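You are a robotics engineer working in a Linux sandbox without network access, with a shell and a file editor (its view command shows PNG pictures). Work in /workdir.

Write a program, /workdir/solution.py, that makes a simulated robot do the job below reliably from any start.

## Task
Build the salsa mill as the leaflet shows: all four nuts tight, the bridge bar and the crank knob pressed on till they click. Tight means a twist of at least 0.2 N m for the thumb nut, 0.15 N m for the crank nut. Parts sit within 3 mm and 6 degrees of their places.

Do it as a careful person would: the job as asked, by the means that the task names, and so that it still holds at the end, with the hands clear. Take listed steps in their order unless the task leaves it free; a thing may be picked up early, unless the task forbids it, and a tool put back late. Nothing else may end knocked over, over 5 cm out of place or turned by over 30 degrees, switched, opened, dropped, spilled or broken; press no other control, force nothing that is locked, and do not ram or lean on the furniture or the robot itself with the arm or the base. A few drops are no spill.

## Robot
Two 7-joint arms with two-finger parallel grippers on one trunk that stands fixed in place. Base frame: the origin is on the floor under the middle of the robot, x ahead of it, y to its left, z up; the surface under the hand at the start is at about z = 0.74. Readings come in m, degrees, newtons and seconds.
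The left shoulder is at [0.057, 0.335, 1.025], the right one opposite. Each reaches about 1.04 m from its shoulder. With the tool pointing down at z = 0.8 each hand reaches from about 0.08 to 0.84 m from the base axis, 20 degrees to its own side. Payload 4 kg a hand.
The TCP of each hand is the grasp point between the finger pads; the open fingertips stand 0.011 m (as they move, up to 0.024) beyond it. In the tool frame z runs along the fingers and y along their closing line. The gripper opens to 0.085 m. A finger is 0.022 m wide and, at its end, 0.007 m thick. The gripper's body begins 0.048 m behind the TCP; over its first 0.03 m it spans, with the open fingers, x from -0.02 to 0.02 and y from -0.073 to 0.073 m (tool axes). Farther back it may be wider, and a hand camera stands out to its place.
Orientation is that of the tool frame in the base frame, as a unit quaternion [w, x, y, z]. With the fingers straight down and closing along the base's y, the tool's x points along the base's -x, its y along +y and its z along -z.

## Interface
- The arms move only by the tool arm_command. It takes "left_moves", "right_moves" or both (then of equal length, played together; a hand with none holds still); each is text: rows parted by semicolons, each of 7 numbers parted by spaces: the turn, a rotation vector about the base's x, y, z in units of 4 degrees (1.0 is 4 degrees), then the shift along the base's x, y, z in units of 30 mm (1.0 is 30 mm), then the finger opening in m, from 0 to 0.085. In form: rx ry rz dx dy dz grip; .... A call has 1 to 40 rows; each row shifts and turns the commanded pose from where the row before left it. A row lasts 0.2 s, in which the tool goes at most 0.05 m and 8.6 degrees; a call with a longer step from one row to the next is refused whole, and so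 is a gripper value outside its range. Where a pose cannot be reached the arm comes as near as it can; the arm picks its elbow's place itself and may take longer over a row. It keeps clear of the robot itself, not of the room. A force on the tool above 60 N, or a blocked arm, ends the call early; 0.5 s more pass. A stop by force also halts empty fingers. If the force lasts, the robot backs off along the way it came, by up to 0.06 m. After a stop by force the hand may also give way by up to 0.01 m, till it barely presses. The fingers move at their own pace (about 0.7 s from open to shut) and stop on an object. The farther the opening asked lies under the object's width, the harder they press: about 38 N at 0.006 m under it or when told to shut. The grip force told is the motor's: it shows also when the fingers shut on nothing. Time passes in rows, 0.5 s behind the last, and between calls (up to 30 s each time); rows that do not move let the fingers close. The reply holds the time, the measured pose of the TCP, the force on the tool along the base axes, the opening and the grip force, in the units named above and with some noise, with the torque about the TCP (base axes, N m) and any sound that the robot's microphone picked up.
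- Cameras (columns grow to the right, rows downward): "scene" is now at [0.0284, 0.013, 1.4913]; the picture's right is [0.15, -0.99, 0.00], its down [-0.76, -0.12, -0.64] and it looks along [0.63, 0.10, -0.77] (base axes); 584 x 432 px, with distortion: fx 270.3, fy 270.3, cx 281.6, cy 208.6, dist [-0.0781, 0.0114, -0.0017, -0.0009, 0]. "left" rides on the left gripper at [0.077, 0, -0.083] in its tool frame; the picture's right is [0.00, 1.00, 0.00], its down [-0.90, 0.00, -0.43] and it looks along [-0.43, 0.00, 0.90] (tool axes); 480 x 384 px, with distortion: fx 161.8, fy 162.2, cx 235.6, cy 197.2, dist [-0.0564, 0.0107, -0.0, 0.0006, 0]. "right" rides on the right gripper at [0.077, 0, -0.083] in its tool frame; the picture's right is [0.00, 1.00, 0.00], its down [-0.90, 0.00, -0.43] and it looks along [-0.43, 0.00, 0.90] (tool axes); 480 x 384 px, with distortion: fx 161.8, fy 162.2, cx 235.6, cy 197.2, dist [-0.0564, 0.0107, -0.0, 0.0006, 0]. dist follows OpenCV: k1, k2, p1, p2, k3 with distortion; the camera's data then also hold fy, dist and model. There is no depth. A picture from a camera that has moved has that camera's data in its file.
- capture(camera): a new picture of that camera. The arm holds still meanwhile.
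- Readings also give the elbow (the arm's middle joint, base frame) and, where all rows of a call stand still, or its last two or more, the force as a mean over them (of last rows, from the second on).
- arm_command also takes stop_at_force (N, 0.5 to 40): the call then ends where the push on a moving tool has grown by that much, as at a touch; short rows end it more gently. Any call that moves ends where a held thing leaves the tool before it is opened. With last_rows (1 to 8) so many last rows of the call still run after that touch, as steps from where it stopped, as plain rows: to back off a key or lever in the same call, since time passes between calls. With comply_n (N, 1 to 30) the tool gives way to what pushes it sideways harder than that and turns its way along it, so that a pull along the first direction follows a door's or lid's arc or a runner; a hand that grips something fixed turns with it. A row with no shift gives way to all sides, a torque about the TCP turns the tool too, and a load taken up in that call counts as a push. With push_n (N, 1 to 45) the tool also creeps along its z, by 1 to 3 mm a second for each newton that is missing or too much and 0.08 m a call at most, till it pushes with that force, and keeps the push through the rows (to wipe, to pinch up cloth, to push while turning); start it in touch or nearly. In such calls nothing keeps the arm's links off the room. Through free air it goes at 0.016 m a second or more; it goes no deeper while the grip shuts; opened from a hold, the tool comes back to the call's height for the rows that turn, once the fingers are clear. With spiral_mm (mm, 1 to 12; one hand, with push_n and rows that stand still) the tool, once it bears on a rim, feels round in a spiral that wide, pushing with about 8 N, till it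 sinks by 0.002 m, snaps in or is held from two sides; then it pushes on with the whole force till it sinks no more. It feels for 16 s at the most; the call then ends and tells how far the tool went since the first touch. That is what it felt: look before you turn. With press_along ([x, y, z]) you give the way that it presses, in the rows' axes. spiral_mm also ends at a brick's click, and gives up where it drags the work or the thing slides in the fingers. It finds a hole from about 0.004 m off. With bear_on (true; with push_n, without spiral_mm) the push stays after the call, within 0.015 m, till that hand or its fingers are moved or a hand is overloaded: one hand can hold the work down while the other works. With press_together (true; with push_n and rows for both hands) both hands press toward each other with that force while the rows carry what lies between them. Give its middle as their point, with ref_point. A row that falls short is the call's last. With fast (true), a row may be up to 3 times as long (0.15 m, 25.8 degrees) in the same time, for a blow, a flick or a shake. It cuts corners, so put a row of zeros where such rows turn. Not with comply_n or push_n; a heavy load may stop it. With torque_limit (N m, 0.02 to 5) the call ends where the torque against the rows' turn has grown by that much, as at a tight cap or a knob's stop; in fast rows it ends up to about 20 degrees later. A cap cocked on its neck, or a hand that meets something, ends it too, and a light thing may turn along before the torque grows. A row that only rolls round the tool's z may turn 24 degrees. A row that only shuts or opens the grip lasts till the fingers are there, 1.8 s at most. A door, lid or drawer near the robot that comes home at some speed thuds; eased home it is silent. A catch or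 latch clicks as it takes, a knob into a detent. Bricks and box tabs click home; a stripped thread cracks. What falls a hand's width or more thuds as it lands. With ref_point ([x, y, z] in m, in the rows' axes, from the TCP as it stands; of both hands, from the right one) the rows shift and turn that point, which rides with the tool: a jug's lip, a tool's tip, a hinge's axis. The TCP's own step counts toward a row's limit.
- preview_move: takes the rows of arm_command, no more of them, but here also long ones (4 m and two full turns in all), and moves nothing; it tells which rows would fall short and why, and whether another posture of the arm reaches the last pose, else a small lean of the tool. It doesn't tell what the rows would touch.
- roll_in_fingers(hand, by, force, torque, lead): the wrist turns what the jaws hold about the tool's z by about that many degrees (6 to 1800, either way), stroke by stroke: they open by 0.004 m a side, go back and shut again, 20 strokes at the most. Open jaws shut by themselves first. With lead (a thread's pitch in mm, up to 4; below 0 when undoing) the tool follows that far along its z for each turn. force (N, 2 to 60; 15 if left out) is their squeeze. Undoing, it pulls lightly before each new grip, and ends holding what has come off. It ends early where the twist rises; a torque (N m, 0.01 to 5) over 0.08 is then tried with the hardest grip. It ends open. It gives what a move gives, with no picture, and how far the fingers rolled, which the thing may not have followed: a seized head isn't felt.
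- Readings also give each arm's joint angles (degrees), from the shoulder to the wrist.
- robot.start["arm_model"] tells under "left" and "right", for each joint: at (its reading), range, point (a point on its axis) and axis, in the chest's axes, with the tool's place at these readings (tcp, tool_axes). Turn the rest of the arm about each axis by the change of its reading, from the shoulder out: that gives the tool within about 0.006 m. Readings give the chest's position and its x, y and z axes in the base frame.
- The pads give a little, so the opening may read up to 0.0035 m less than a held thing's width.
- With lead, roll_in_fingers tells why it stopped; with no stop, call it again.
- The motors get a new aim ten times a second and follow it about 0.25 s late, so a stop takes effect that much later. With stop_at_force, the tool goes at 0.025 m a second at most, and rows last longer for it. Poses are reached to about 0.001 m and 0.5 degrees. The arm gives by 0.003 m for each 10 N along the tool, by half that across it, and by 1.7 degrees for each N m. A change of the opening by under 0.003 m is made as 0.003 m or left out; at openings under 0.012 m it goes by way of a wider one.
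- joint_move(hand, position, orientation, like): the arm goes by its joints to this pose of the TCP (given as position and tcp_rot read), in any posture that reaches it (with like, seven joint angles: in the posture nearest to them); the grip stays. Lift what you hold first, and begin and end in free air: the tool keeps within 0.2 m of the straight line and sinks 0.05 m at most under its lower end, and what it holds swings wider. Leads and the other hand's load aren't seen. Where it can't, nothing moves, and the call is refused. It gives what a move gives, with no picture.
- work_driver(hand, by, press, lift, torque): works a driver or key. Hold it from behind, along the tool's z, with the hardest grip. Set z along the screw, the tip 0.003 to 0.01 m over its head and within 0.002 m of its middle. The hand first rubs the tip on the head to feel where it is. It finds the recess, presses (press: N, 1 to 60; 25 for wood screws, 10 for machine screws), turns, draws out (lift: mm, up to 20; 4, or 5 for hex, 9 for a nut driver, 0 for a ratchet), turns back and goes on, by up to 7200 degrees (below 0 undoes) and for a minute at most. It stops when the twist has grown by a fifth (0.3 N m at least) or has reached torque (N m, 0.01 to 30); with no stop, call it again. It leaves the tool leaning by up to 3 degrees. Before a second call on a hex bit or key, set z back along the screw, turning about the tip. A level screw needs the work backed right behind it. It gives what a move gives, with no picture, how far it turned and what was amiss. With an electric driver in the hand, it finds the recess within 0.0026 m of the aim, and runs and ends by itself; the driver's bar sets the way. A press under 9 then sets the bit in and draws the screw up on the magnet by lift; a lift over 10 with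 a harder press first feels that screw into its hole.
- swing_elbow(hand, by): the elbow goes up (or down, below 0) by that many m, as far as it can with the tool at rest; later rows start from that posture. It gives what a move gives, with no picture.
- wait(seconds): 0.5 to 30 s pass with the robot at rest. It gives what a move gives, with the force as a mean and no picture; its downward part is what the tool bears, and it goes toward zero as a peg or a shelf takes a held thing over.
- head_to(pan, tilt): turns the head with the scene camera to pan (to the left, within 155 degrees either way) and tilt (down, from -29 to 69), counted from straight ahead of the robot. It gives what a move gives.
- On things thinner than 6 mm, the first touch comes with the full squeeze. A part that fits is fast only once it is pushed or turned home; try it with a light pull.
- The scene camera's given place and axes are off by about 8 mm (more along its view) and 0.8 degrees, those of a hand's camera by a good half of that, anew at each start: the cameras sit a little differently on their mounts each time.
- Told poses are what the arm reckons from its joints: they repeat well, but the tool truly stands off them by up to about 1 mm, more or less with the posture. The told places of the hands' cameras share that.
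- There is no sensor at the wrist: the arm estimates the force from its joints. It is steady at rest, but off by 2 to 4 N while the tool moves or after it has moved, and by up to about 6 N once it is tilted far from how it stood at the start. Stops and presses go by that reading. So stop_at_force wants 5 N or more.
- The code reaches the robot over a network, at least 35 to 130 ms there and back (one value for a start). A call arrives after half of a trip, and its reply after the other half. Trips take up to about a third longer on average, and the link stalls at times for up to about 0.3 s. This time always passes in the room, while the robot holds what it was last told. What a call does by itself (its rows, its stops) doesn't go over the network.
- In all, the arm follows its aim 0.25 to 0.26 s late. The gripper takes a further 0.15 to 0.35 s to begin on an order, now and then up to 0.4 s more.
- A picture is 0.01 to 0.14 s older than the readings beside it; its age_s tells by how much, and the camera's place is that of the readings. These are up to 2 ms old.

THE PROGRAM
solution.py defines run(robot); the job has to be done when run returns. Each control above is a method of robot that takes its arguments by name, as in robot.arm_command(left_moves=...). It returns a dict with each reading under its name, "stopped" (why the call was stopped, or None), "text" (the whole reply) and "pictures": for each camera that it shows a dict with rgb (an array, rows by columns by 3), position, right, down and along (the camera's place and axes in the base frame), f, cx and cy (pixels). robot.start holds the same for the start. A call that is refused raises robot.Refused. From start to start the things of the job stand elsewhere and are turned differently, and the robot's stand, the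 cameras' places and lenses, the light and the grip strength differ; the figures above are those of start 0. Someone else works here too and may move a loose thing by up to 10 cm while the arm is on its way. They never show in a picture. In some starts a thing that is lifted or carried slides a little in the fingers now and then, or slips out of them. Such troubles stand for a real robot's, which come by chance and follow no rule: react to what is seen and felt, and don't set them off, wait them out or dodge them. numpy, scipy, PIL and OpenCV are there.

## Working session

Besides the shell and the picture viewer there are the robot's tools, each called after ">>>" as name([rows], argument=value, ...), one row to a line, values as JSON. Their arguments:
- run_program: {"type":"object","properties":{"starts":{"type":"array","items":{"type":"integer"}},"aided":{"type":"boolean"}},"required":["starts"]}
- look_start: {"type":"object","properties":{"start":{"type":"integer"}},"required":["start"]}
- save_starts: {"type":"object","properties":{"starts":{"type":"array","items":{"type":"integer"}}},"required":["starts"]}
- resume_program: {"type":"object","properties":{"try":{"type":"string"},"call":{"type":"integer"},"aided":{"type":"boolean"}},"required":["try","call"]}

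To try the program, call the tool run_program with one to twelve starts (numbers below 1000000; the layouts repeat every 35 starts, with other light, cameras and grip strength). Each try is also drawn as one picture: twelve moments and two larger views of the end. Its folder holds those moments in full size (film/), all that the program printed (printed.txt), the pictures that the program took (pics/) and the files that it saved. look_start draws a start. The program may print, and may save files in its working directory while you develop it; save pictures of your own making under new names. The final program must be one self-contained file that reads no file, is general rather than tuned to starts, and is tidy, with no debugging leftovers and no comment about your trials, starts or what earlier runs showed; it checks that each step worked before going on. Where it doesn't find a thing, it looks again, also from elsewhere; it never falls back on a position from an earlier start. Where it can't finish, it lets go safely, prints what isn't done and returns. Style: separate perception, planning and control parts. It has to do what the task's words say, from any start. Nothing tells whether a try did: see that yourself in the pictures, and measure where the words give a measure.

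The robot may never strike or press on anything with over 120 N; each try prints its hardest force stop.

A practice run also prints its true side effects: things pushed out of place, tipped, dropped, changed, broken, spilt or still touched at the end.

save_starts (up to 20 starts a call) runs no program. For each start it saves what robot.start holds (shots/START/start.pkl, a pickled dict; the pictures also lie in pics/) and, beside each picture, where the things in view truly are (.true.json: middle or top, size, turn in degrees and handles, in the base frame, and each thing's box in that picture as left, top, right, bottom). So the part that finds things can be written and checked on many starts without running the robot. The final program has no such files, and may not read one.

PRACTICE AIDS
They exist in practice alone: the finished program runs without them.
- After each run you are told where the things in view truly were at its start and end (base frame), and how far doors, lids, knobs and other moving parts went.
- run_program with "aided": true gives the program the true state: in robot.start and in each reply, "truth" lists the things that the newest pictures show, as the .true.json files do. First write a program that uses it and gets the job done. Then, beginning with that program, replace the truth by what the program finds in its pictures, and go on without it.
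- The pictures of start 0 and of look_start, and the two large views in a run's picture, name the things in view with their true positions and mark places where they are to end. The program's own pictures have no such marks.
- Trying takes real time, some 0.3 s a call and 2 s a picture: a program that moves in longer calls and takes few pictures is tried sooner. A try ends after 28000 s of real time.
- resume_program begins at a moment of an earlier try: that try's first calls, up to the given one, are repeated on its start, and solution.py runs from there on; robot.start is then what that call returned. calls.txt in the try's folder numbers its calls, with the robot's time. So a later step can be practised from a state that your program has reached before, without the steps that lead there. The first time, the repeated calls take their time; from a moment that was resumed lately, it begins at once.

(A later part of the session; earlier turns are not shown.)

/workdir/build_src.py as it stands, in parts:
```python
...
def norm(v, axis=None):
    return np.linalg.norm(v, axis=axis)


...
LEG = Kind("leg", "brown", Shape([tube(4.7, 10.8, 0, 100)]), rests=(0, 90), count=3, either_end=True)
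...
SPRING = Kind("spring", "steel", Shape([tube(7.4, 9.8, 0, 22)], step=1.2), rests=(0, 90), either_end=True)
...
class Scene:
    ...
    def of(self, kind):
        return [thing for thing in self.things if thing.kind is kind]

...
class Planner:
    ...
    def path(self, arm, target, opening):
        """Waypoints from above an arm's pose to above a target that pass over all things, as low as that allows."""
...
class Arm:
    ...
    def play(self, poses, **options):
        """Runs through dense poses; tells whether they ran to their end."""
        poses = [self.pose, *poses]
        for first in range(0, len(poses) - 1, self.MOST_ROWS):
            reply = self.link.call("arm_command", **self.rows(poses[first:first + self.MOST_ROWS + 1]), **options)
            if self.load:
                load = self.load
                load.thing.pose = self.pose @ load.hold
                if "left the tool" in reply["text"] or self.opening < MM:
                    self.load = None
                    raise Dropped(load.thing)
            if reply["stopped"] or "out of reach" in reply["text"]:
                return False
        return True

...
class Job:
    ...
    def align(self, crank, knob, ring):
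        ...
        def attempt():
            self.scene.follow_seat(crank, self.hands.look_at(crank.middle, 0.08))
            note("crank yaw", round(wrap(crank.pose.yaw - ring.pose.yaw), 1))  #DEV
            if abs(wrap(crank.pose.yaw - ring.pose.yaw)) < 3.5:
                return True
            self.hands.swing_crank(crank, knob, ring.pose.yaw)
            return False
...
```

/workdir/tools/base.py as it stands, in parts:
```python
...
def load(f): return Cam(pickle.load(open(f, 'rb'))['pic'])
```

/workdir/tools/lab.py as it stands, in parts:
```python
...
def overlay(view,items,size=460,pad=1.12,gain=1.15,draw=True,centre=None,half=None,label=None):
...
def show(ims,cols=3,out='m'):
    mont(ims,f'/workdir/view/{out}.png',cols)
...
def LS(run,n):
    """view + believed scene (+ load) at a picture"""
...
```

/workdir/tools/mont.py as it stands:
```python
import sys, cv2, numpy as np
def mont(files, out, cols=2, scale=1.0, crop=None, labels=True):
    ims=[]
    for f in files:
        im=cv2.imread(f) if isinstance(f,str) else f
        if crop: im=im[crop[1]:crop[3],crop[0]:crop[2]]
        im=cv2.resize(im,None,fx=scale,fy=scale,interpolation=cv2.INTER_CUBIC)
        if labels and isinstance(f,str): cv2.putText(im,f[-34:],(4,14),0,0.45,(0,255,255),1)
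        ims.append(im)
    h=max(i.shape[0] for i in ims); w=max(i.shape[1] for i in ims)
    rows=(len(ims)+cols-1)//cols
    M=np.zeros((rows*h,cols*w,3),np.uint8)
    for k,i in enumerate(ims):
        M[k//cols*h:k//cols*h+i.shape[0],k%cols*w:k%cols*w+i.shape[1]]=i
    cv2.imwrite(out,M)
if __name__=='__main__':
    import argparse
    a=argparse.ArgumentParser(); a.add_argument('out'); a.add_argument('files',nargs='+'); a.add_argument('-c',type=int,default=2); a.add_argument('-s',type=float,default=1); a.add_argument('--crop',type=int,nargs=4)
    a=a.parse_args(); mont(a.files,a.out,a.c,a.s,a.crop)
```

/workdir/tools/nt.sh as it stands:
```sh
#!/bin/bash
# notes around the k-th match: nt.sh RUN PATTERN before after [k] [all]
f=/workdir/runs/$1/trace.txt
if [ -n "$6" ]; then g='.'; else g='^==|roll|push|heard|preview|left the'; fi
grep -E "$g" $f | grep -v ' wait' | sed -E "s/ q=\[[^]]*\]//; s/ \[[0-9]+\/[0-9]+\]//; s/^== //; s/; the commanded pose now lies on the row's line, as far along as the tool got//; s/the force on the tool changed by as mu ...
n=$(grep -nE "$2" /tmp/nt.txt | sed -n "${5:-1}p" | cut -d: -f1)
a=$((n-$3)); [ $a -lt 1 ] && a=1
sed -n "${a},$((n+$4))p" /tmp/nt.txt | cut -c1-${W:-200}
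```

View /workdir/view/m.png

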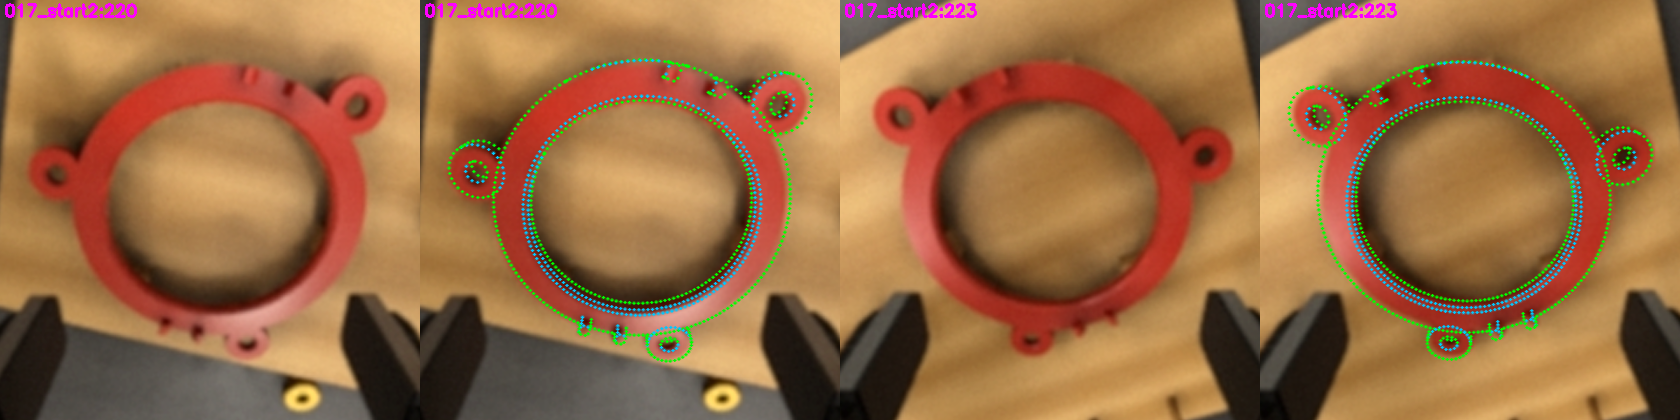

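```bash
cd /workdir && echo --9a; tools/nt.sh 017_start9 SETBACK 6 12 1; echo --9b; tools/nt.sh 017_start9 SETBACK 5 10 2; echo --9c; tools/nt.sh 017_start9 SETBACK 12 2 3 all;  echo --7; tools/nt.sh 017_start7 SETBACK 7 1
```

```text
--9a
#217 find ring 2 [(0.62, '(581 446 773)', 0), (0.62, '(581 446 773)', 0)] 1
#217 inspected ring (571 446 765) off (26.3 356.4 -95.0) 0.0 105.68
#217 plan ring left seat 0.5 lean [0, 0] open (30)
#221 still there ring 0.67 (-0.4 -0.2 -0.6) 0.2
#228 in hand ring 0.67 6 (0.2 -0.2 0.0) [ 0.1 -0.1 -0.1]
#229 l arm_18 p=(558.4 231.2 882.0) F=[-0.5, -0.6, 0.3] Tz=-0.08 w=0.0 ['stopped in row 8: the held thing left the tool; the commanded pose is now the measured one']
#229 SETBACK the ring slipped out of the fingers
#239 find ring 3 [(0.63, '(571 324 776)', 11), (0.63, '(571 324 776)', 11)] 1
#246 find ring 2 [(0.65, '(571 324 776)', 11), (0.65, '(571 324 776)', 11)] 1
#246 inspected ring (560 323 768) off (15.9 233.4 -92.0) 10.7 71.87
#246 plan ring left seat 0.5 lean [11, 0] open (30)
#250 still there ring 0.7 (-0.2 -0.3 -0.7) 0.4
#257 in hand ring 0.65 6 (0.1 -0.2 0.3) [ 0.1 -0.3 0.2]
#260 in hand ring 0.65 6 (-0.1 -0.0 0.3) [ 0.2 0. -0. ]
#260 mill 0.68 (-0.6 0.1 -0.2) 0.1 (543.6 89.3 739.6)
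#263 lowered False (0.5 -0.2 1.1)
#265 in hand ring 0.63 6 (0.0 0.1 -0.2) [-0.1 -0.3 0. ]
#265 before release (0.4 -0.1 0.9) 0.2
#274 mill 0.68 (1.1 0.2 0.1) 0.1 (544.7 89.5 739.6)
--9b
#634 find bar 1 [(0.79, '(350 -130 766)', 9)] 1
#634 inspected bar (349 -130 763) off (-195.9 -220.2 -146.1) 8.7 94.02
#634 plan bar right seat 1.8 lean [9, 0] open (40)
#638 still there bar 0.78 (0.2 -0.8 0.0) 1.0
#643 r arm_10 stop=20 p=(352.2 -152.6 805.7) F=[-1.1, 0.0, 0.6] Tz=-0.06 w=0.0 ['stopped in row 6: the held thing left the tool; the commanded pose is now the measured one']
#643 SETBACK the bar slipped out of the fingers
#653 find bar 4 [(0.81, '(349 -131 767)', 0), (0.81, '(349 -131 767)', 1)] 1
#660 find bar 1 [(0.78, '(348 -131 767)', 6)] 1
#660 inspected bar (348 -131 763) off (-197.0 -221.1 -146.0) 6.0 94.35
#660 plan bar right seat 1.5 lean [6, 0] open (40)
#664 still there bar 0.83 (0.2 -0.6 0.0) 1.1
#671 in hand bar 0.89 6 (0.2 0.1 0.1) [ 4.3 0.2 -0.3]
#674 in hand bar 0.88 6 (0.0 0.0 -0.9) [-1. -2.2 0.2]
#674 mill 0.79 (0.4 -0.6 -0.9) 0.1 (545.0 89.2 739.7)
#674 part hopper 0.85 (-0.0 0.1 0.0) 0.0 0.0
#674 part rotor 0.0 (0.0 0.0 0.0) 0.0 0.0
--9c
#715 pic r
#715 still there crank 0.82 (-0.0 1.2 -0.4) 0.8
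#716 r arm_6 stop=12 p=(349.2 -293.5 806.5) F=[-2.5, -1.1, -0.5] Tz=0.03 w=36.3 
#717 r arm_4 stop=12 p=(350.0 -290.5 794.6) F=[-1.9, 0.0, -0.4] Tz=-0.07 w=36.3 
#718 r arm_3 stop=12 p=(350.4 -288.0 787.0) F=[-1.9, -0.3, -0.7] Tz=-0.08 w=36.3 
#719 r arm_1 p=(350.4 -288.0 787.1) F=[-1.7, -0.3, -0.6] Tz=-0.08 w=22.0 
#720 r arm_10 stop=20 p=(350.4 -288.4 827.2) F=[-1.0, 0.4, -1.3] Tz=0.13 w=22.0 
#722 pic r
#722 in hand crank 0.74 6 (-0.3 -0.2 0.8) [-0.3 -0.4 0. ]
#723 r arm_21 p=(540.3 54.4 986.1) F=[-0.4, 0.1, -1.7] Tz=0.06 w=22.0 
#724 r arm_4 p=(540.9 52.2 986.3) F=[-0.8, -0.2, -1.8] Tz=0.03 w=22.0 
#725 r arm_4 p=(540.6 53.2 986.2) F=[-1.0, -0.3, -2.2] Tz=0.11 w=22.0 
#725 SETBACK the right hand did not get to where it was sent
#725 SETBACK the crank cannot be set down the way it lies in the fingers
#725 SETBACK the crank cannot be set down the way it lies in the fingers
--7
#677 in hand bar 0.86 6 (0.0 -0.1 0.5) [-3.9 3.3 -0.5]
#677 mill 0.44 (-0.2 1.7 0.2) -0.3 (573.4 49.6 738.5)
#677 part hopper 0.45 (0.2 -0.1 -0.0) -0.0 0.2
#677 part rotor 0.91 (-1.2 0.5 -0.0) -5.6 1.5
#680 lowered True (1.0 0.1 8.1)
#681 r arm_3 push=10 spir=3.0 pres=[0, 0, -1] p=(568.7 28.5 938.6) F=[-1.2, -2.8, 6.7] Tz=0.06 w=26.0 ['the right tool went since the first touch: [-0.0017, -0.0018, -0.0001]']
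#681 spiral (-0.7 -1.7 8.1)
#681 SETBACK the bar cannot be set down the way it lies in the fingers
#681 SETBACK the bar cannot be set down the way it lies in the fingers
```

```bash
cd /workdir && cat > tools/sm.py <<'E'
# summary of oddities: sm.py RUN [starts]
import sys,glob,re
run=sys.argv[1]
for d in sorted(glob.glob(f'/workdir/runs/{run}_start*'),key=lambda d:int(d.split('start')[1])):
    if sys.argv[2:] and d.split('start')[1] not in sys.argv[2:]: continue
    out=[];last=None;cur=''
    for l in open(d+'/trace.txt'):
        m=re.match(r'== #(\d+) \[.*?\] (.*)',l); o=None
        if m:
            n,t=m[1],m[2].strip()
            if t.startswith('SETBACK'): o='!'+t[8:].replace('the ','')
            elif t.startswith('plan'):
                k=re.match(r'plan (.*) (left|right) (seat|aside) ([\d.]+) lean \[(\d+), (\d+)',t); cur=k[1]
                if k[3]=='aside' or float(k[4])>4: o=f'{k[1]} {k[2][0]} {k[3]} c{k[4]} l{k[5]}/{k[6]}'
            elif t.startswith('spiral'): o=f'{cur} '+t
            elif t.startswith('regain'): o=t[:14]
            elif t.startswith('drag'): o='drag'
            elif t.startswith('still there'):
                k=re.match(r'still there (.*) ([\d.]+) \(',t)
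                if float(k[2])<0.48: o='still '+t[12:]
            elif t.startswith('in hand'):
                k=re.match(r'in hand (.*) (-?[\d.]+) (\d+) \((.*)\) \[(.*)\]',t)
                if float(k[2])<0.48 or max(abs(float(x)) for x in k[4].split())>3 or max(abs(float(x)) for x in k[5].split())>7: o='hand '+re.sub(r'\.\d(?=[ )\]])','',re.sub(' +',' ',t[8:]))
            elif t.startswith('mill'):
                k=re.match(r'mill ([\d.]+) \((.*?)\) (\S+)',t)
                if float(k[1])<0.48 or max(abs(float(x)) for x in k[2].split())>3.2: o='mill '+k[1]+' ('+k[2]+')'
            elif t.startswith('sits'):
                k=re.match(r'sits (.*?) ([\d.]+) \(',t)
                if float(k[2])<0.48: o=t.split('[')[0]
            elif t.startswith('inspected'):
                v=float(t.split()[-1])
                if 0.8<v<8: o='insp '+t[10:].split('(')[0]+t.split('off')[1]
            elif t.startswith('nut'):
                k=re.match(r'nut ([\d.]+) \((.*?)\)',t)
                if float(k[1])<0.48 or abs(float(k[2].split()[2]))>1.4: o=t
            elif t.startswith(('crank yaw','pressed')): o=t
        else:
            n=l.split()[0][1:]
            if 'heard' in l: o='['+re.search(r'heard: ([^\']*)',l)[1]+']'
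            elif 'preview' in l: o='short'
            elif 'out of reach' in l: o='oor'
            elif 'blocked' in l or '60 N' in l: o='BLOCKED'
        if o and o!=last: out.append(f'{n}:{o}'); last=o
    print(d.split('/')[-1],' | '.join(out)[:int(__import__('os').environ.get('W',1300))]); print()
E
W=900 python3 tools/sm.py 017
```

```text
017_start0 74:spring l aside c0.2 l0/0 | 85:hand spring 0.69 6 (-0 0 1) [ 0 -8 0] | 105:drag | 126:mill 0.68 (24.2 -9.9 -1.0) | 127:drag | 149:mill 0.68 (16.1 -17.1 0.9) | 150:drag | 172:mill 0.68 (6.1 -9.8 0.5) | 229:hand leg 0.73 6 (0 -0 4) [-0 0 0. ] | 603:rotor l seat c6.5 l38/44 | 623:!left hand did not get to where it was sent

017_start1 67:drag | 88:mill 0.7 (22.4 -8.8 -0.3) | 89:drag | 111:mill 0.73 (7.5 -6.4 1.6) | 211:hand leg 0.61 6 (0 0 -5) [ 0 -3 0. ] | 215:hand leg 0.73 6 (0 -0 6) [-0 2 0. ] | 220:hand leg 0.59 6 (0 -0 -23) [-0 -5 -0. ] | 228:leg spiral (-1.6 -2.3 78.6) | 228:!leg does not go onto its seat | 544:hand hopper 0.65 6 (0 -0 3) [ 1 0 -0] | 628:!right hand did not get to where it was sent

017_start2 103:mill 0.43 (0.4 -0.3 -0.1) | 103:sits bowl 0.42 (0.6 -1.4 1.5) 1.5  | 129:hand leg 0.54 24 (-0 0 -22) [-0 -6 -0. ] | 137:leg spiral (0.7 1.3 27.3) | 139:hand leg 0 24 (-0 -0 -3) [ 0 -2 0. ] | 223:!no grasp is within reach

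017_start3 67:drag | 89:mill 0.67 (9.4 4.8 0.5) | 204:!leg does not go onto its seat | 277:hand leg 0.53 24 (-0 -0 -15) [ 0 3 -0. ] | 285:leg spiral (-1.5 -1.0 35.3) | 295:leg spiral (-2.4 -2.2 35.6) | 297:hand leg 0.55 6 (-0 -0 9) [ 0 -1 -0. ] | 297:!leg does not go onto its seat | 301:hand leg 0.53 24 (-0 -0 2) [ 1 -10 0] | 321:still leg 0.45 (0.3 -2.9 1.2) 2.0 | 459:thumb nut spiral (-1.1 0.8 -1.5) | 668:insp rotor  (-0.1 0.1 -0.1) 0.1 1.91 | 678:!left hand did not get to where it was sent | 685:insp rotor  (0.3 0.4 -0.5) 0.3 3.38 | 694:!left hand did not get to where it was sent | 701:insp rotor  (1.2 0.8 0.6) 0.4 5.88 | 710:!left hand did not get to where it was sent | 717:sits rotor 0.37 (-1.9 -0.2 -0.1) 48.9  | 726:!left hand did not get to where it was sent | 733:sits rotor 0.36 (-1.2 -1.8 0.5) 49.2  | 742:!left hand did not get to where it was sent | 749:sits rotor 0.36 (-1.9 -3.8 -0.9) 75

017_start4 66:drag | 375:nut 0.76 (-0.3 0.3 -2.0) | 400:thumb nut spiral (-0.3 1.3 -2.7) | 524:rotor r aside c9.0 l28/15 | 551:rotor r seat c6.8 l29/60 | 590:short | 595:spring r aside c3.7 l8/0 | 623:short | 628:spring r aside c3.2 l0/0 | 725:insp bar  (-0.2 0.2 0.1) 1.1 1.12 | 734:!left hand did not get to where it was sent | 741:insp bar  (0.1 0.3 1.2) 2.3 2.09 | 745:!left hand did not get to where it was sent | 752:insp bar  (-0.5 0.5 1.2) 2.4 3.64 | 756:!left hand did not get to where it was sent | 763:insp bar  (-0.9 -0.0 8.7) 1.4 6.73 | 767:!left hand did not get to where it was sent | 774:insp bar  (-2.2 -1.0 5.7) 5.1 6.64 | 778:!left hand did not get to where it was sent | 785:insp bar  (-2.3 -1.7 5.9) 6.6 6.87 | 789:!left hand did not get to where it was sent | 796:mill 0.47 (-0.0 -0.1 1.5) | 796:insp bar  (-2.3 -1.6 4.4) 5.1 7.08 | 800:!left hand did not get to where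 it was sent | 807:mi

017_start5 74:spring l aside c0.2 l0/0 | 107:drag | 129:mill 0.71 (14.4 -11.1 0.7) | 363:nut 0.74 (-0.7 0.9 -1.5) | 419:nut 0.75 (-0.2 0.3 -1.7) | 499:hand hopper 0.71 6 (0 -0 3) [ 1 0 -0] | 536:hand sieve 0.84 6 (1 1 4) [ 0 5 -0. ] | 564:rotor r seat c6.3 l45/45 | 565:short | 565:rotor r seat c6.9 l30/60 | 566:short | 566:rotor r aside c7.2 l30/60 | 650:spring spiral (-0.3 4.5 16.9) | 660:spring spiral (-0.3 4.1 15.5) | 670:spring spiral (-0.2 3.2 15.6) | 735:[snap] | 775:sits crank 0.38 (2.1 -0.5 -0.4) 0.0  | 811:sits crank nut 0.22 (-0.5 0.2 1.1) 0.0  | 811:crank nut l seat c8.7 l45/38 | 816:still crank nut 0.29 (-0.6 -0.4 -0.1) 0.0 | 816:!crank nut is no longer where it was | 822:!no grasp is within reach | 829:!no hand can get a view of place | 831:oor | 831:regain left 2.

017_start6 75:sieve r aside c0.4 l0/0 | 115:spring l aside c0.2 l0/0 | 130:hand spring 0.71 6 (0 0 -0) [-0 -8 -0. ] | 151:drag | 174:mill 0.69 (19.5 -16.5 -0.5) | 374:thumb nut spiral (-3.0 0.1 -1.7) | 431:thumb nut spiral (-0.3 -0.4 -1.3) | 580:hand sieve 0.75 6 (0 0 4) [ 0 -5 -0. ] | 722:[snap] | 732:short | 737:crank r aside c9.3 l0/0 | 765:short | 770:crank r aside c9.3 l0/0 | 798:short | 803:crank r aside c9.3 l0/0 | 831:short | 836:crank r aside c9.3 l0/0 | 863:crank r seat c4.2 l0/0 | 864:short | 864:crank r seat c4.3 l0/0 | 865:short | 867:crank l seat c4.5 l30/30 | 895:insp crank  (4.3 -1.9 -0.9) 8.0 1.37 | 899:still crank 0.36 (0.4 1.4 -0.3) 0.0 | 899:!crank is no longer where it was | 914:short | 919:crank nut r aside c3.0 l0/0 | 920:short | 920:crank nut r aside c3.1 l0/0 | 989:mill 0.47 (1.1 1.9 -0.3) | 994:!crank nut does not go onto its seat | 1026:mill 0.31 (3.8 -2.0 -0.7) | 1036:mi

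017_start7 73:sieve l aside c0.4 l0/0 | 104:drag | 125:mill 0.68 (14.0 -5.6 -0.7) | 126:drag | 148:mill 0.67 (7.3 -7.6 -1.0) | 627:hand spring 0.63 6 (-0 0 -2) [ 0 -9 -0. ] | 672:bar spiral (2.8 1.1 3.2) | 677:mill 0.44 (-0.2 1.7 0.2) | 681:bar spiral (-0.7 -1.7 8.1) | 681:!bar cannot be set down way it lies in fingers | 683:oor | 683:regain right 1 | 684:oor

017_start9 229:!ring slipped out of fingers | 466:hand hopper 0.67 6 (1 0 -5) [-0 0. 0] | 556:insp rotor  (0.8 0.3 -0.3) 0.1 1.07 | 615:hand spring 0.62 6 (-0 -0 -7) [ 1. 2 -0. ] | 643:!bar slipped out of fingers | 678:bar spiral (-2.0 -0.9 -0.1) | 701:[snap] | 725:!right hand did not get to where it was sent | 725:!crank cannot be set down way it lies in fingers

017_start11 306:thumb nut l seat c5.6 l26/60 | 325:hand thumb nut 0.71 6 (0 0 -23) [ 1 4 -0] | 571:insp spring  (-1.1 -1.4 -2.5) 2.7 0.94 | 622:[snap] | 650:crank spiral (0.3 0.7 -0.3) | 662:insp crank  (-0.6 0.2 2.0) 6.0 1.0 | 670:crank nut r seat c6.4 l21/30 | 698:insp crank nut  (0.7 0.2 2.9) 3.5 0.95 | 728:nut 0.72 (-2.4 0.4 3.2) | 752:nut 0.5 (-0.5 -0.0 9.0) | 776:nut 0.42 (-1.1 0.5 6.8) | 800:nut 0.42 (-0.4 0.7 4.9)
```

```bash
cd /workdir && W=420 tools/nt.sh 017_start4 preview 1 2 1; W=420 tools/nt.sh 017_start6 preview 1 1 1;  W=420 tools/nt.sh 017_start5 preview 1 3 1; echo; tools/nt.sh 017_start5 'plan spring.*seat' 0 26 1 | grep -v part; OMP_NUM_THREADS=1 python3 - <<'E'
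import sys; sys.path.insert(0,'/workdir/tools')
from lab import *
os.remove('view/m.png'); ims=[]
for run,n,k in (('017_start2',121,LEG),('017_start2',129,LEG),('017_start2',133,LEG),('017_start3',277,LEG),('017_start3',281,LEG),('017_start3',287,LEG),('017_start5',646,SPRING),('017_start5',652,SPRING),('017_start5',656,SPRING),('017_start5',676,SPRING)):
    try: v,S,L=LS(run,n)
    except Exception as e: print(run,n,'none'); continue
    t=L.thing if L else min(S.of(k),key=lambda t:norm(t.middle-v.tool.p))
    ims.append(overlay(v,[(t.kind.shape,t.pose)],300,1.3 if k is LEG else 3,1.3))
show(ims,5)
E
```

```text
#589 plan spring right seat 1.1 lean [9, 15] open (34)
#590 preview right hand would fall short: row 7, 8, 9 (row 7: joint 1 at its end (1 is at the shoulder); short by 0.107 m and 10.0 degrees; another posture of the arm reaches the last pose)
#590 plan spring right seat 1.1 lean [9, 15] open (34)
#591 preview right hand would fall short: row 11, 12, 13 (row 11: joint 1 at its end (1 is at the shoulder); short by 0.105 m and 10.0 degrees; another posture of the arm reaches the last pose)
#731 plan crank right seat 1.8 lean [0, 0] open (36)
#732 preview right hand would fall short: row 9, 10, 11, 12 (row 9: joint 1 at its end (1 is at the shoulder); short by 0.025 m and 1.0 degrees; another posture of the arm reaches the last pose)
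#732 plan crank right seat 1.9 lean [15, 15] open (36)
#564 plan rotor right seat 6.3 lean [45, 45] open (26)
#565 preview right hand would fall short: row 5, 6, 7, 8, 9, 10, 11, 12 (row 5: joint 4, 5 at its end (1 is at the shoulder); short by 0.01 m and 4.0 degrees; another posture of the arm reaches the last pose)
#565 plan rotor right seat 6.9 lean [30, 60] open (26)
#566 preview right hand would fall short: row 8, 9, 10, 11, 12 (row 8: the arm would meet the robot's body; short by 0.007 m and 3.0 degrees; another posture of the arm reaches the last pose)
#566 plan rotor right aside 7.2 lean [30, 60] open (26)

#632 plan spring left seat 0.8 lean [9, 0] open (34)
#636 still there spring 0.83 (-0.5 -0.2 -0.1) 0.9
#643 in hand spring 0.69 6 (-0.0 -0.3 0.3) [-1.5 -1.3 -0.2]
#646 in hand spring 0.74 6 (-0.7 0.2 -2.1) [ 0.9 0. -0. ]
#646 mill 0.74 (-0.2 0.0 0.0) -0.0 (522.9 112.3 739.9)
#649 lowered True (0.3 0.7 32.9)
#650 l arm_3 push=10 spir=3.0 pres=[0, 0, -1] p=(522.8 116.5 937.0) F=[0.2, -0.6, -0.1] Tz=0.05 w=18.4 ['the left tool went since the first touch: [-0.0006, 0.0037, -0.0159]', 'stopped in row 3: it sa
#650 spiral (-0.3 4.5 16.9)
#652 in hand spring 0.75 6 (-0.1 0.1 -0.5) [-0.3 -1.9 -0. ]
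#652 before release (0.0 4.9 17.0) 0.0
#656 in hand spring 0.72 6 (0.0 0.3 -0.2) [ 0.1 1.2 -0. ]
#656 mill 0.7 (0.2 0.2 0.3) -0.1 (523.1 112.5 740.2)
#659 lowered True (0.6 0.8 32.0)
#660 l arm_3 push=10 spir=3.0 pres=[0, 0, -1] p=(523.7 117.3 936.6) F=[-0.1, -0.7, 0.8] Tz=0.16 w=18.4 ['the left tool went since the first touch: [-0.0009, 0.0034, -0.0164]', 'stopped in row 3: it sa
#660 spiral (-0.3 4.1 15.5)
#662 in hand spring 0.7 6 (-0.2 0.2 -0.4) [-0.3 -1.5 -0. ]
#662 before release (0.1 4.7 15.7) 0.0
#666 in hand spring 0.64 6 (0.1 0.2 -0.2) [-0.2 1.3 0. ]
#666 mill 0.68 (0.2 -0.1 0.0) 0.0 (523.3 112.4 740.3)
#669 lowered True (0.9 -0.4 39.8)
#670 l arm_3 push=10 spir=3.0 pres=[0, 0, -1] p=(525.0 116.5 937.5) F=[-1.2, -0.4, -0.6] Tz=0.09 w=18.4 ['the left tool went since the first touch: [-0.0012, 0.0038, -0.0242]', 'stopped in row 3: it s
#670 spiral (-0.2 3.2 15.6)
#672 in hand spring 0.75 6 (-0.1 0.4 -0.4) [0.7 1.1 0. ]
#672 before release (-0.5 3.5 15.4) 0.0
017_start5 676 none
```

View /workdir/view/m.png

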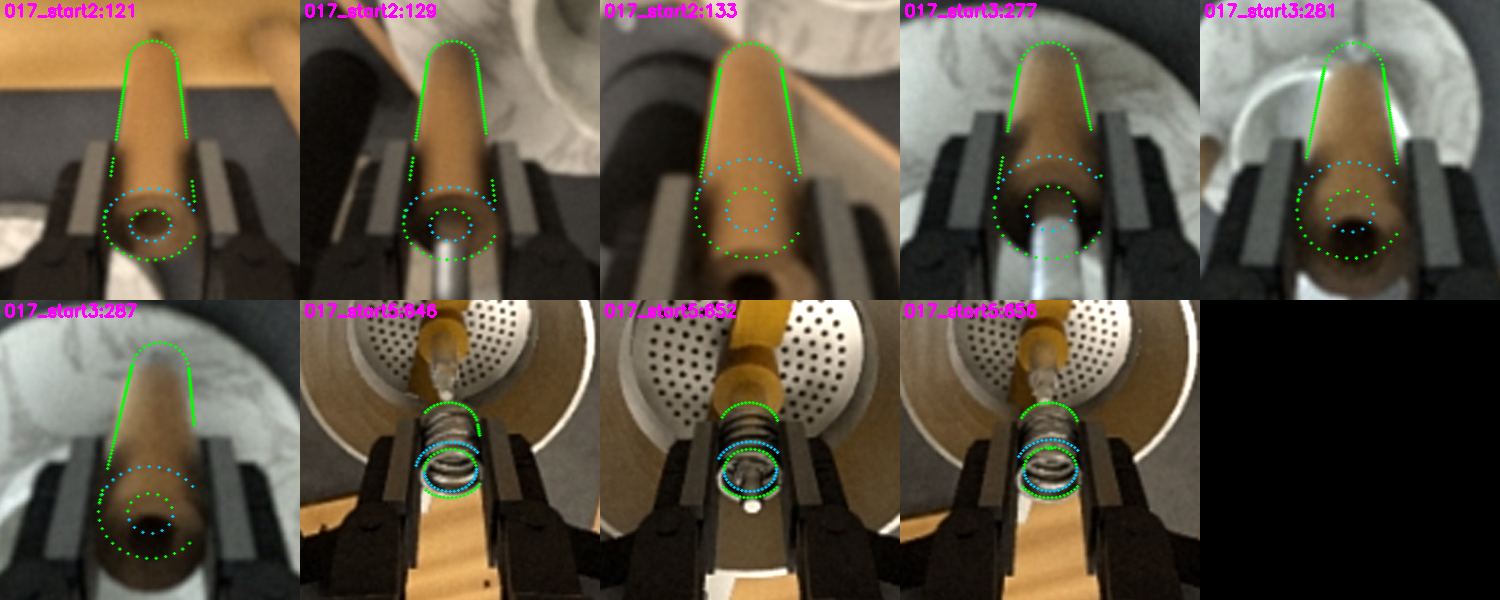

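```bash
cd /workdir && python3 - <<'E'
import pickle
s=pickle.load(open('shots/4/start.pkl','rb'))
for h in ('left','right'): print(h,s['arm_model'][h]['range'])
E
for r in 017_start4:590 017_start6:732 017_start6:914; do n=${r#*:}; grep -E "^#[0-9]+ t=[0-9]+ r " runs/${r%:*}/trace.txt | grep -v wait | awk -v n=$n '{k=substr($1,2)+0; if (k>n-45 && k<n+8) print}' | sed -E 's/ F=.*q=/ q=/' | cut -c1-130 | tail -9; echo; done; grep -hE "^#[0-9]+ t=[0-9]+ r .*p=\(3[56][0-9].[0-9] -4[45][0-9].[0-9] 10[78]" runs/017_start[0469]/trace.txt | sed -E 's/.* q=//' | tr '\n' ' '; echo;  grep -hE "^#[0-9]+ t=[0-9]+ l .*p=\(3[56][0-9].[0-9] 4[45][0-9].[0-9] 10[78]" runs/017_start[0469]/trace.txt | sed -E 's/.* q=//' | tr '\n' ' '
```

```text
left [[-175.0, 175.0], [-126.0, 126.0], [-175.0, 175.0], [2.0, 145.0], [-175.0, 175.0], [-117.0, 117.0], [-175.0, 175.0]]
right [[-175.0, 175.0], [-126.0, 126.0], [-175.0, 175.0], [2.0, 145.0], [-175.0, 175.0], [-117.0, 117.0], [-175.0, 175.0]]
#569 t=1569 r arm_9 stop=10 p=(497.6 126.4 915.2) q=[94, 51, 39, 97, 58, 33, -122] 
#572 t=1572 r arm_1  p=(497.3 126.6 913.6) q=[94, 52, 39, 97, 58, 32, -122] 
#573 t=1574 r arm_9 stop=20 p=(462.7 127.7 933.4) q=[94, 46, 32, 98, 62, 41, -125] 
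#574 t=1576 r arm_4 stop=20 p=(462.8 127.4 948.7) q=[93, 44, 31, 98, 62, 42, -122] 
#575 t=1581 r arm_24  p=(359.6 -449.3 1080.3) q=[78, -15, 85, 100, 15, 82, 15] 
#583 t=1601 r arm_14  p=(407.0 -266.6 861.6) q=[147, -32, 123, 121, 38, 47, -26] 
#584 t=1603 r arm_11 stop=15 p=(405.8 -266.6 813.0) q=[152, -37, 131, 124, 46, 39, -34] 
#587 t=1609 r arm_18  p=(406.0 -266.8 812.0) q=[142, -52, 108, 124, 64, 57, 48] 
#597 t=1625 r arm_16  p=(416.6 -261.8 819.8) q=[156, -42, 129, 114, 43, 54, -20] 

#725 t=1808 r arm_14  p=(398.7 -236.3 870.3) q=[150, -32, 121, 120, 38, 49, -12] 
#726 t=1810 r arm_6 stop=15 p=(400.3 -235.7 847.9) q=[153, -35, 124, 122, 41, 46, -15] 
#729 t=1816 r arm_21  p=(400.2 -235.6 848.1) q=[160, -29, 137, 122, 31, 40, -124] 
#739 t=1832 r arm_15  p=(400.1 -266.5 846.2) q=[142, -40, 114, 123, 49, 50, -59] 

#907 t=2091 r arm_16  p=(461.4 -190.4 865.0) q=[156, -45, 114, 108, 48, 61, -62] 
#908 t=2093 r arm_11 stop=15 p=(461.4 -190.7 815.3) q=[159, -50, 119, 110, 54, 55, -67] 
#911 t=2099 r arm_18  p=(461.5 -190.0 815.4) q=[170, -40, 141, 110, 36, 43, -149] 

[-11, 1, 11, 99, 0, 80, 32]  [0, 1, 23, 99, -1, 80, 33]  [-4, 1, 19, 99, 0, 79, 33]  [-6, 2, 16, 99, -1, 80, 33]  [10, 1, 33, 99, -1, 80, 33]  [31, 1, 55, 100, -1, 80, 33]  [44, 1, 68, 100, 0, 80, 34]  [-34, 2, -13, 98, 1, 80, 31]  [-31, 2, -9, 98, 0, 80, 32]  [-29, 2, -7, 98, 0, 80, 32]  [-7, 1, 16, 99, 0, 80, 32]  [78, -15, 85, 100, 15, 82, 15]  [90, -36, 71, 100, 33, 93, -11]  [87, -31, 74, 100, 30, 90, -5]  [86, -30, 74, 100, 29, 89, -5]  [6, 1, 29, 99, -1, 80, 33]  [34, 1, 58, 100, -1, 80, 34]  [48, 1, 72, 100, -1, 80, 34]  [45, 0, 69, 100, 0, 80, 34]  [37, 1, 61, 100, 0, 80, 34]  [47, 1, 72, 100, -1, 80, 34]  [45, 2, 71, 100, -2, 80, 35]  [76, -12, 86, 100, 12, 81, 18]  [92, -38, 69, 100, 36, 95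, -14]  [91, -37, 70, 100, 35, 94, -13]  [98, -48, 62, 100, 42, 103, -25]  [82, -23, 79, 100, 23, 85, 4]  [-7, 1, 16, 99, 0, 80, 33]  [-13, 2, 10, 99, 0, 80, 32]  [-2, 2, 21, 99, -1, 80, 33]  [-9, 2, 14, 99, 0, 80, 32]  [4, 1, 27, 99, -1, 80, 33]  [6, 1, 28, 99, 0, 80, 32]  [-25, 2, -2, 98, 0, 80, 32]  [-5, 2, 17, 98, 0, 80, 32]  
[-38, 2, -17, 98, 1, 80, 31]  [-14, 1, 9, 99, -1, 80, 32]  [2, 2, 25, 99, -1, 80, 33]  [-2, 1, 20, 99, 0, 79, 32]  [10, 1, 33, 100, 0, 79, 32]  [19, 1, 42, 99, -1, 80, 33]  [30, 1, 54, 100, -1, 80, 34]  [-64, 4, -45, 97, 3, 80, 29]  [-5, 2, 18, 99, 0, 80, 33]  [8, 1, 31, 99, 0, 80, 33]  [-12, 1, 11, 99, 0, 80, 33]  [0, 1, 23, 99, 0, 80, 33]  [11, 1, 34, 100, 0, 79, 33]  [-4, 1, 18, 99, 0, 80, 32]  [15, 1, 38, 99, -1, 80, 33]  [4, 1, 27, 99, 0, 80, 33]  [-11, 2, 12, 99, -1, 80, 33]  [-20, 2, 3, 98, 0, 80, 33]  [-20, 2, 2, 98, 0, 80, 33]  [-4, 1, 18, 99, 0, 79, 32]  [-23, 2, -1, 99, 0, 80, 32]  [-37, 2, -15, 98, 0, 80, 31]  [-34, 2, -13, 98, 1, 80, 32]  [-52, 3, -31, 97, 2, 80, 30]  [-80, 7, -64, 97, 6, 80, 26]  [-89, 12, -79, 97, 12, 81, 18]  [-91, 20, -91, 97, 20, 84, 8]  [-86, 32, -102, 97, 31, 90, -7]  [4, 1, 27, 99, -1, 80, 33]  [-19, 2, 3, 98, 0, 80, 32]  [-36, 2, -14, 98, 0, 80, 32]  [-42, 3, -21, 98, 1, 80, 31]  [-30, 2, -8, 98, 1, 79, 31]  [-26, 2, -4, 98, 0, 80, 32]  
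```

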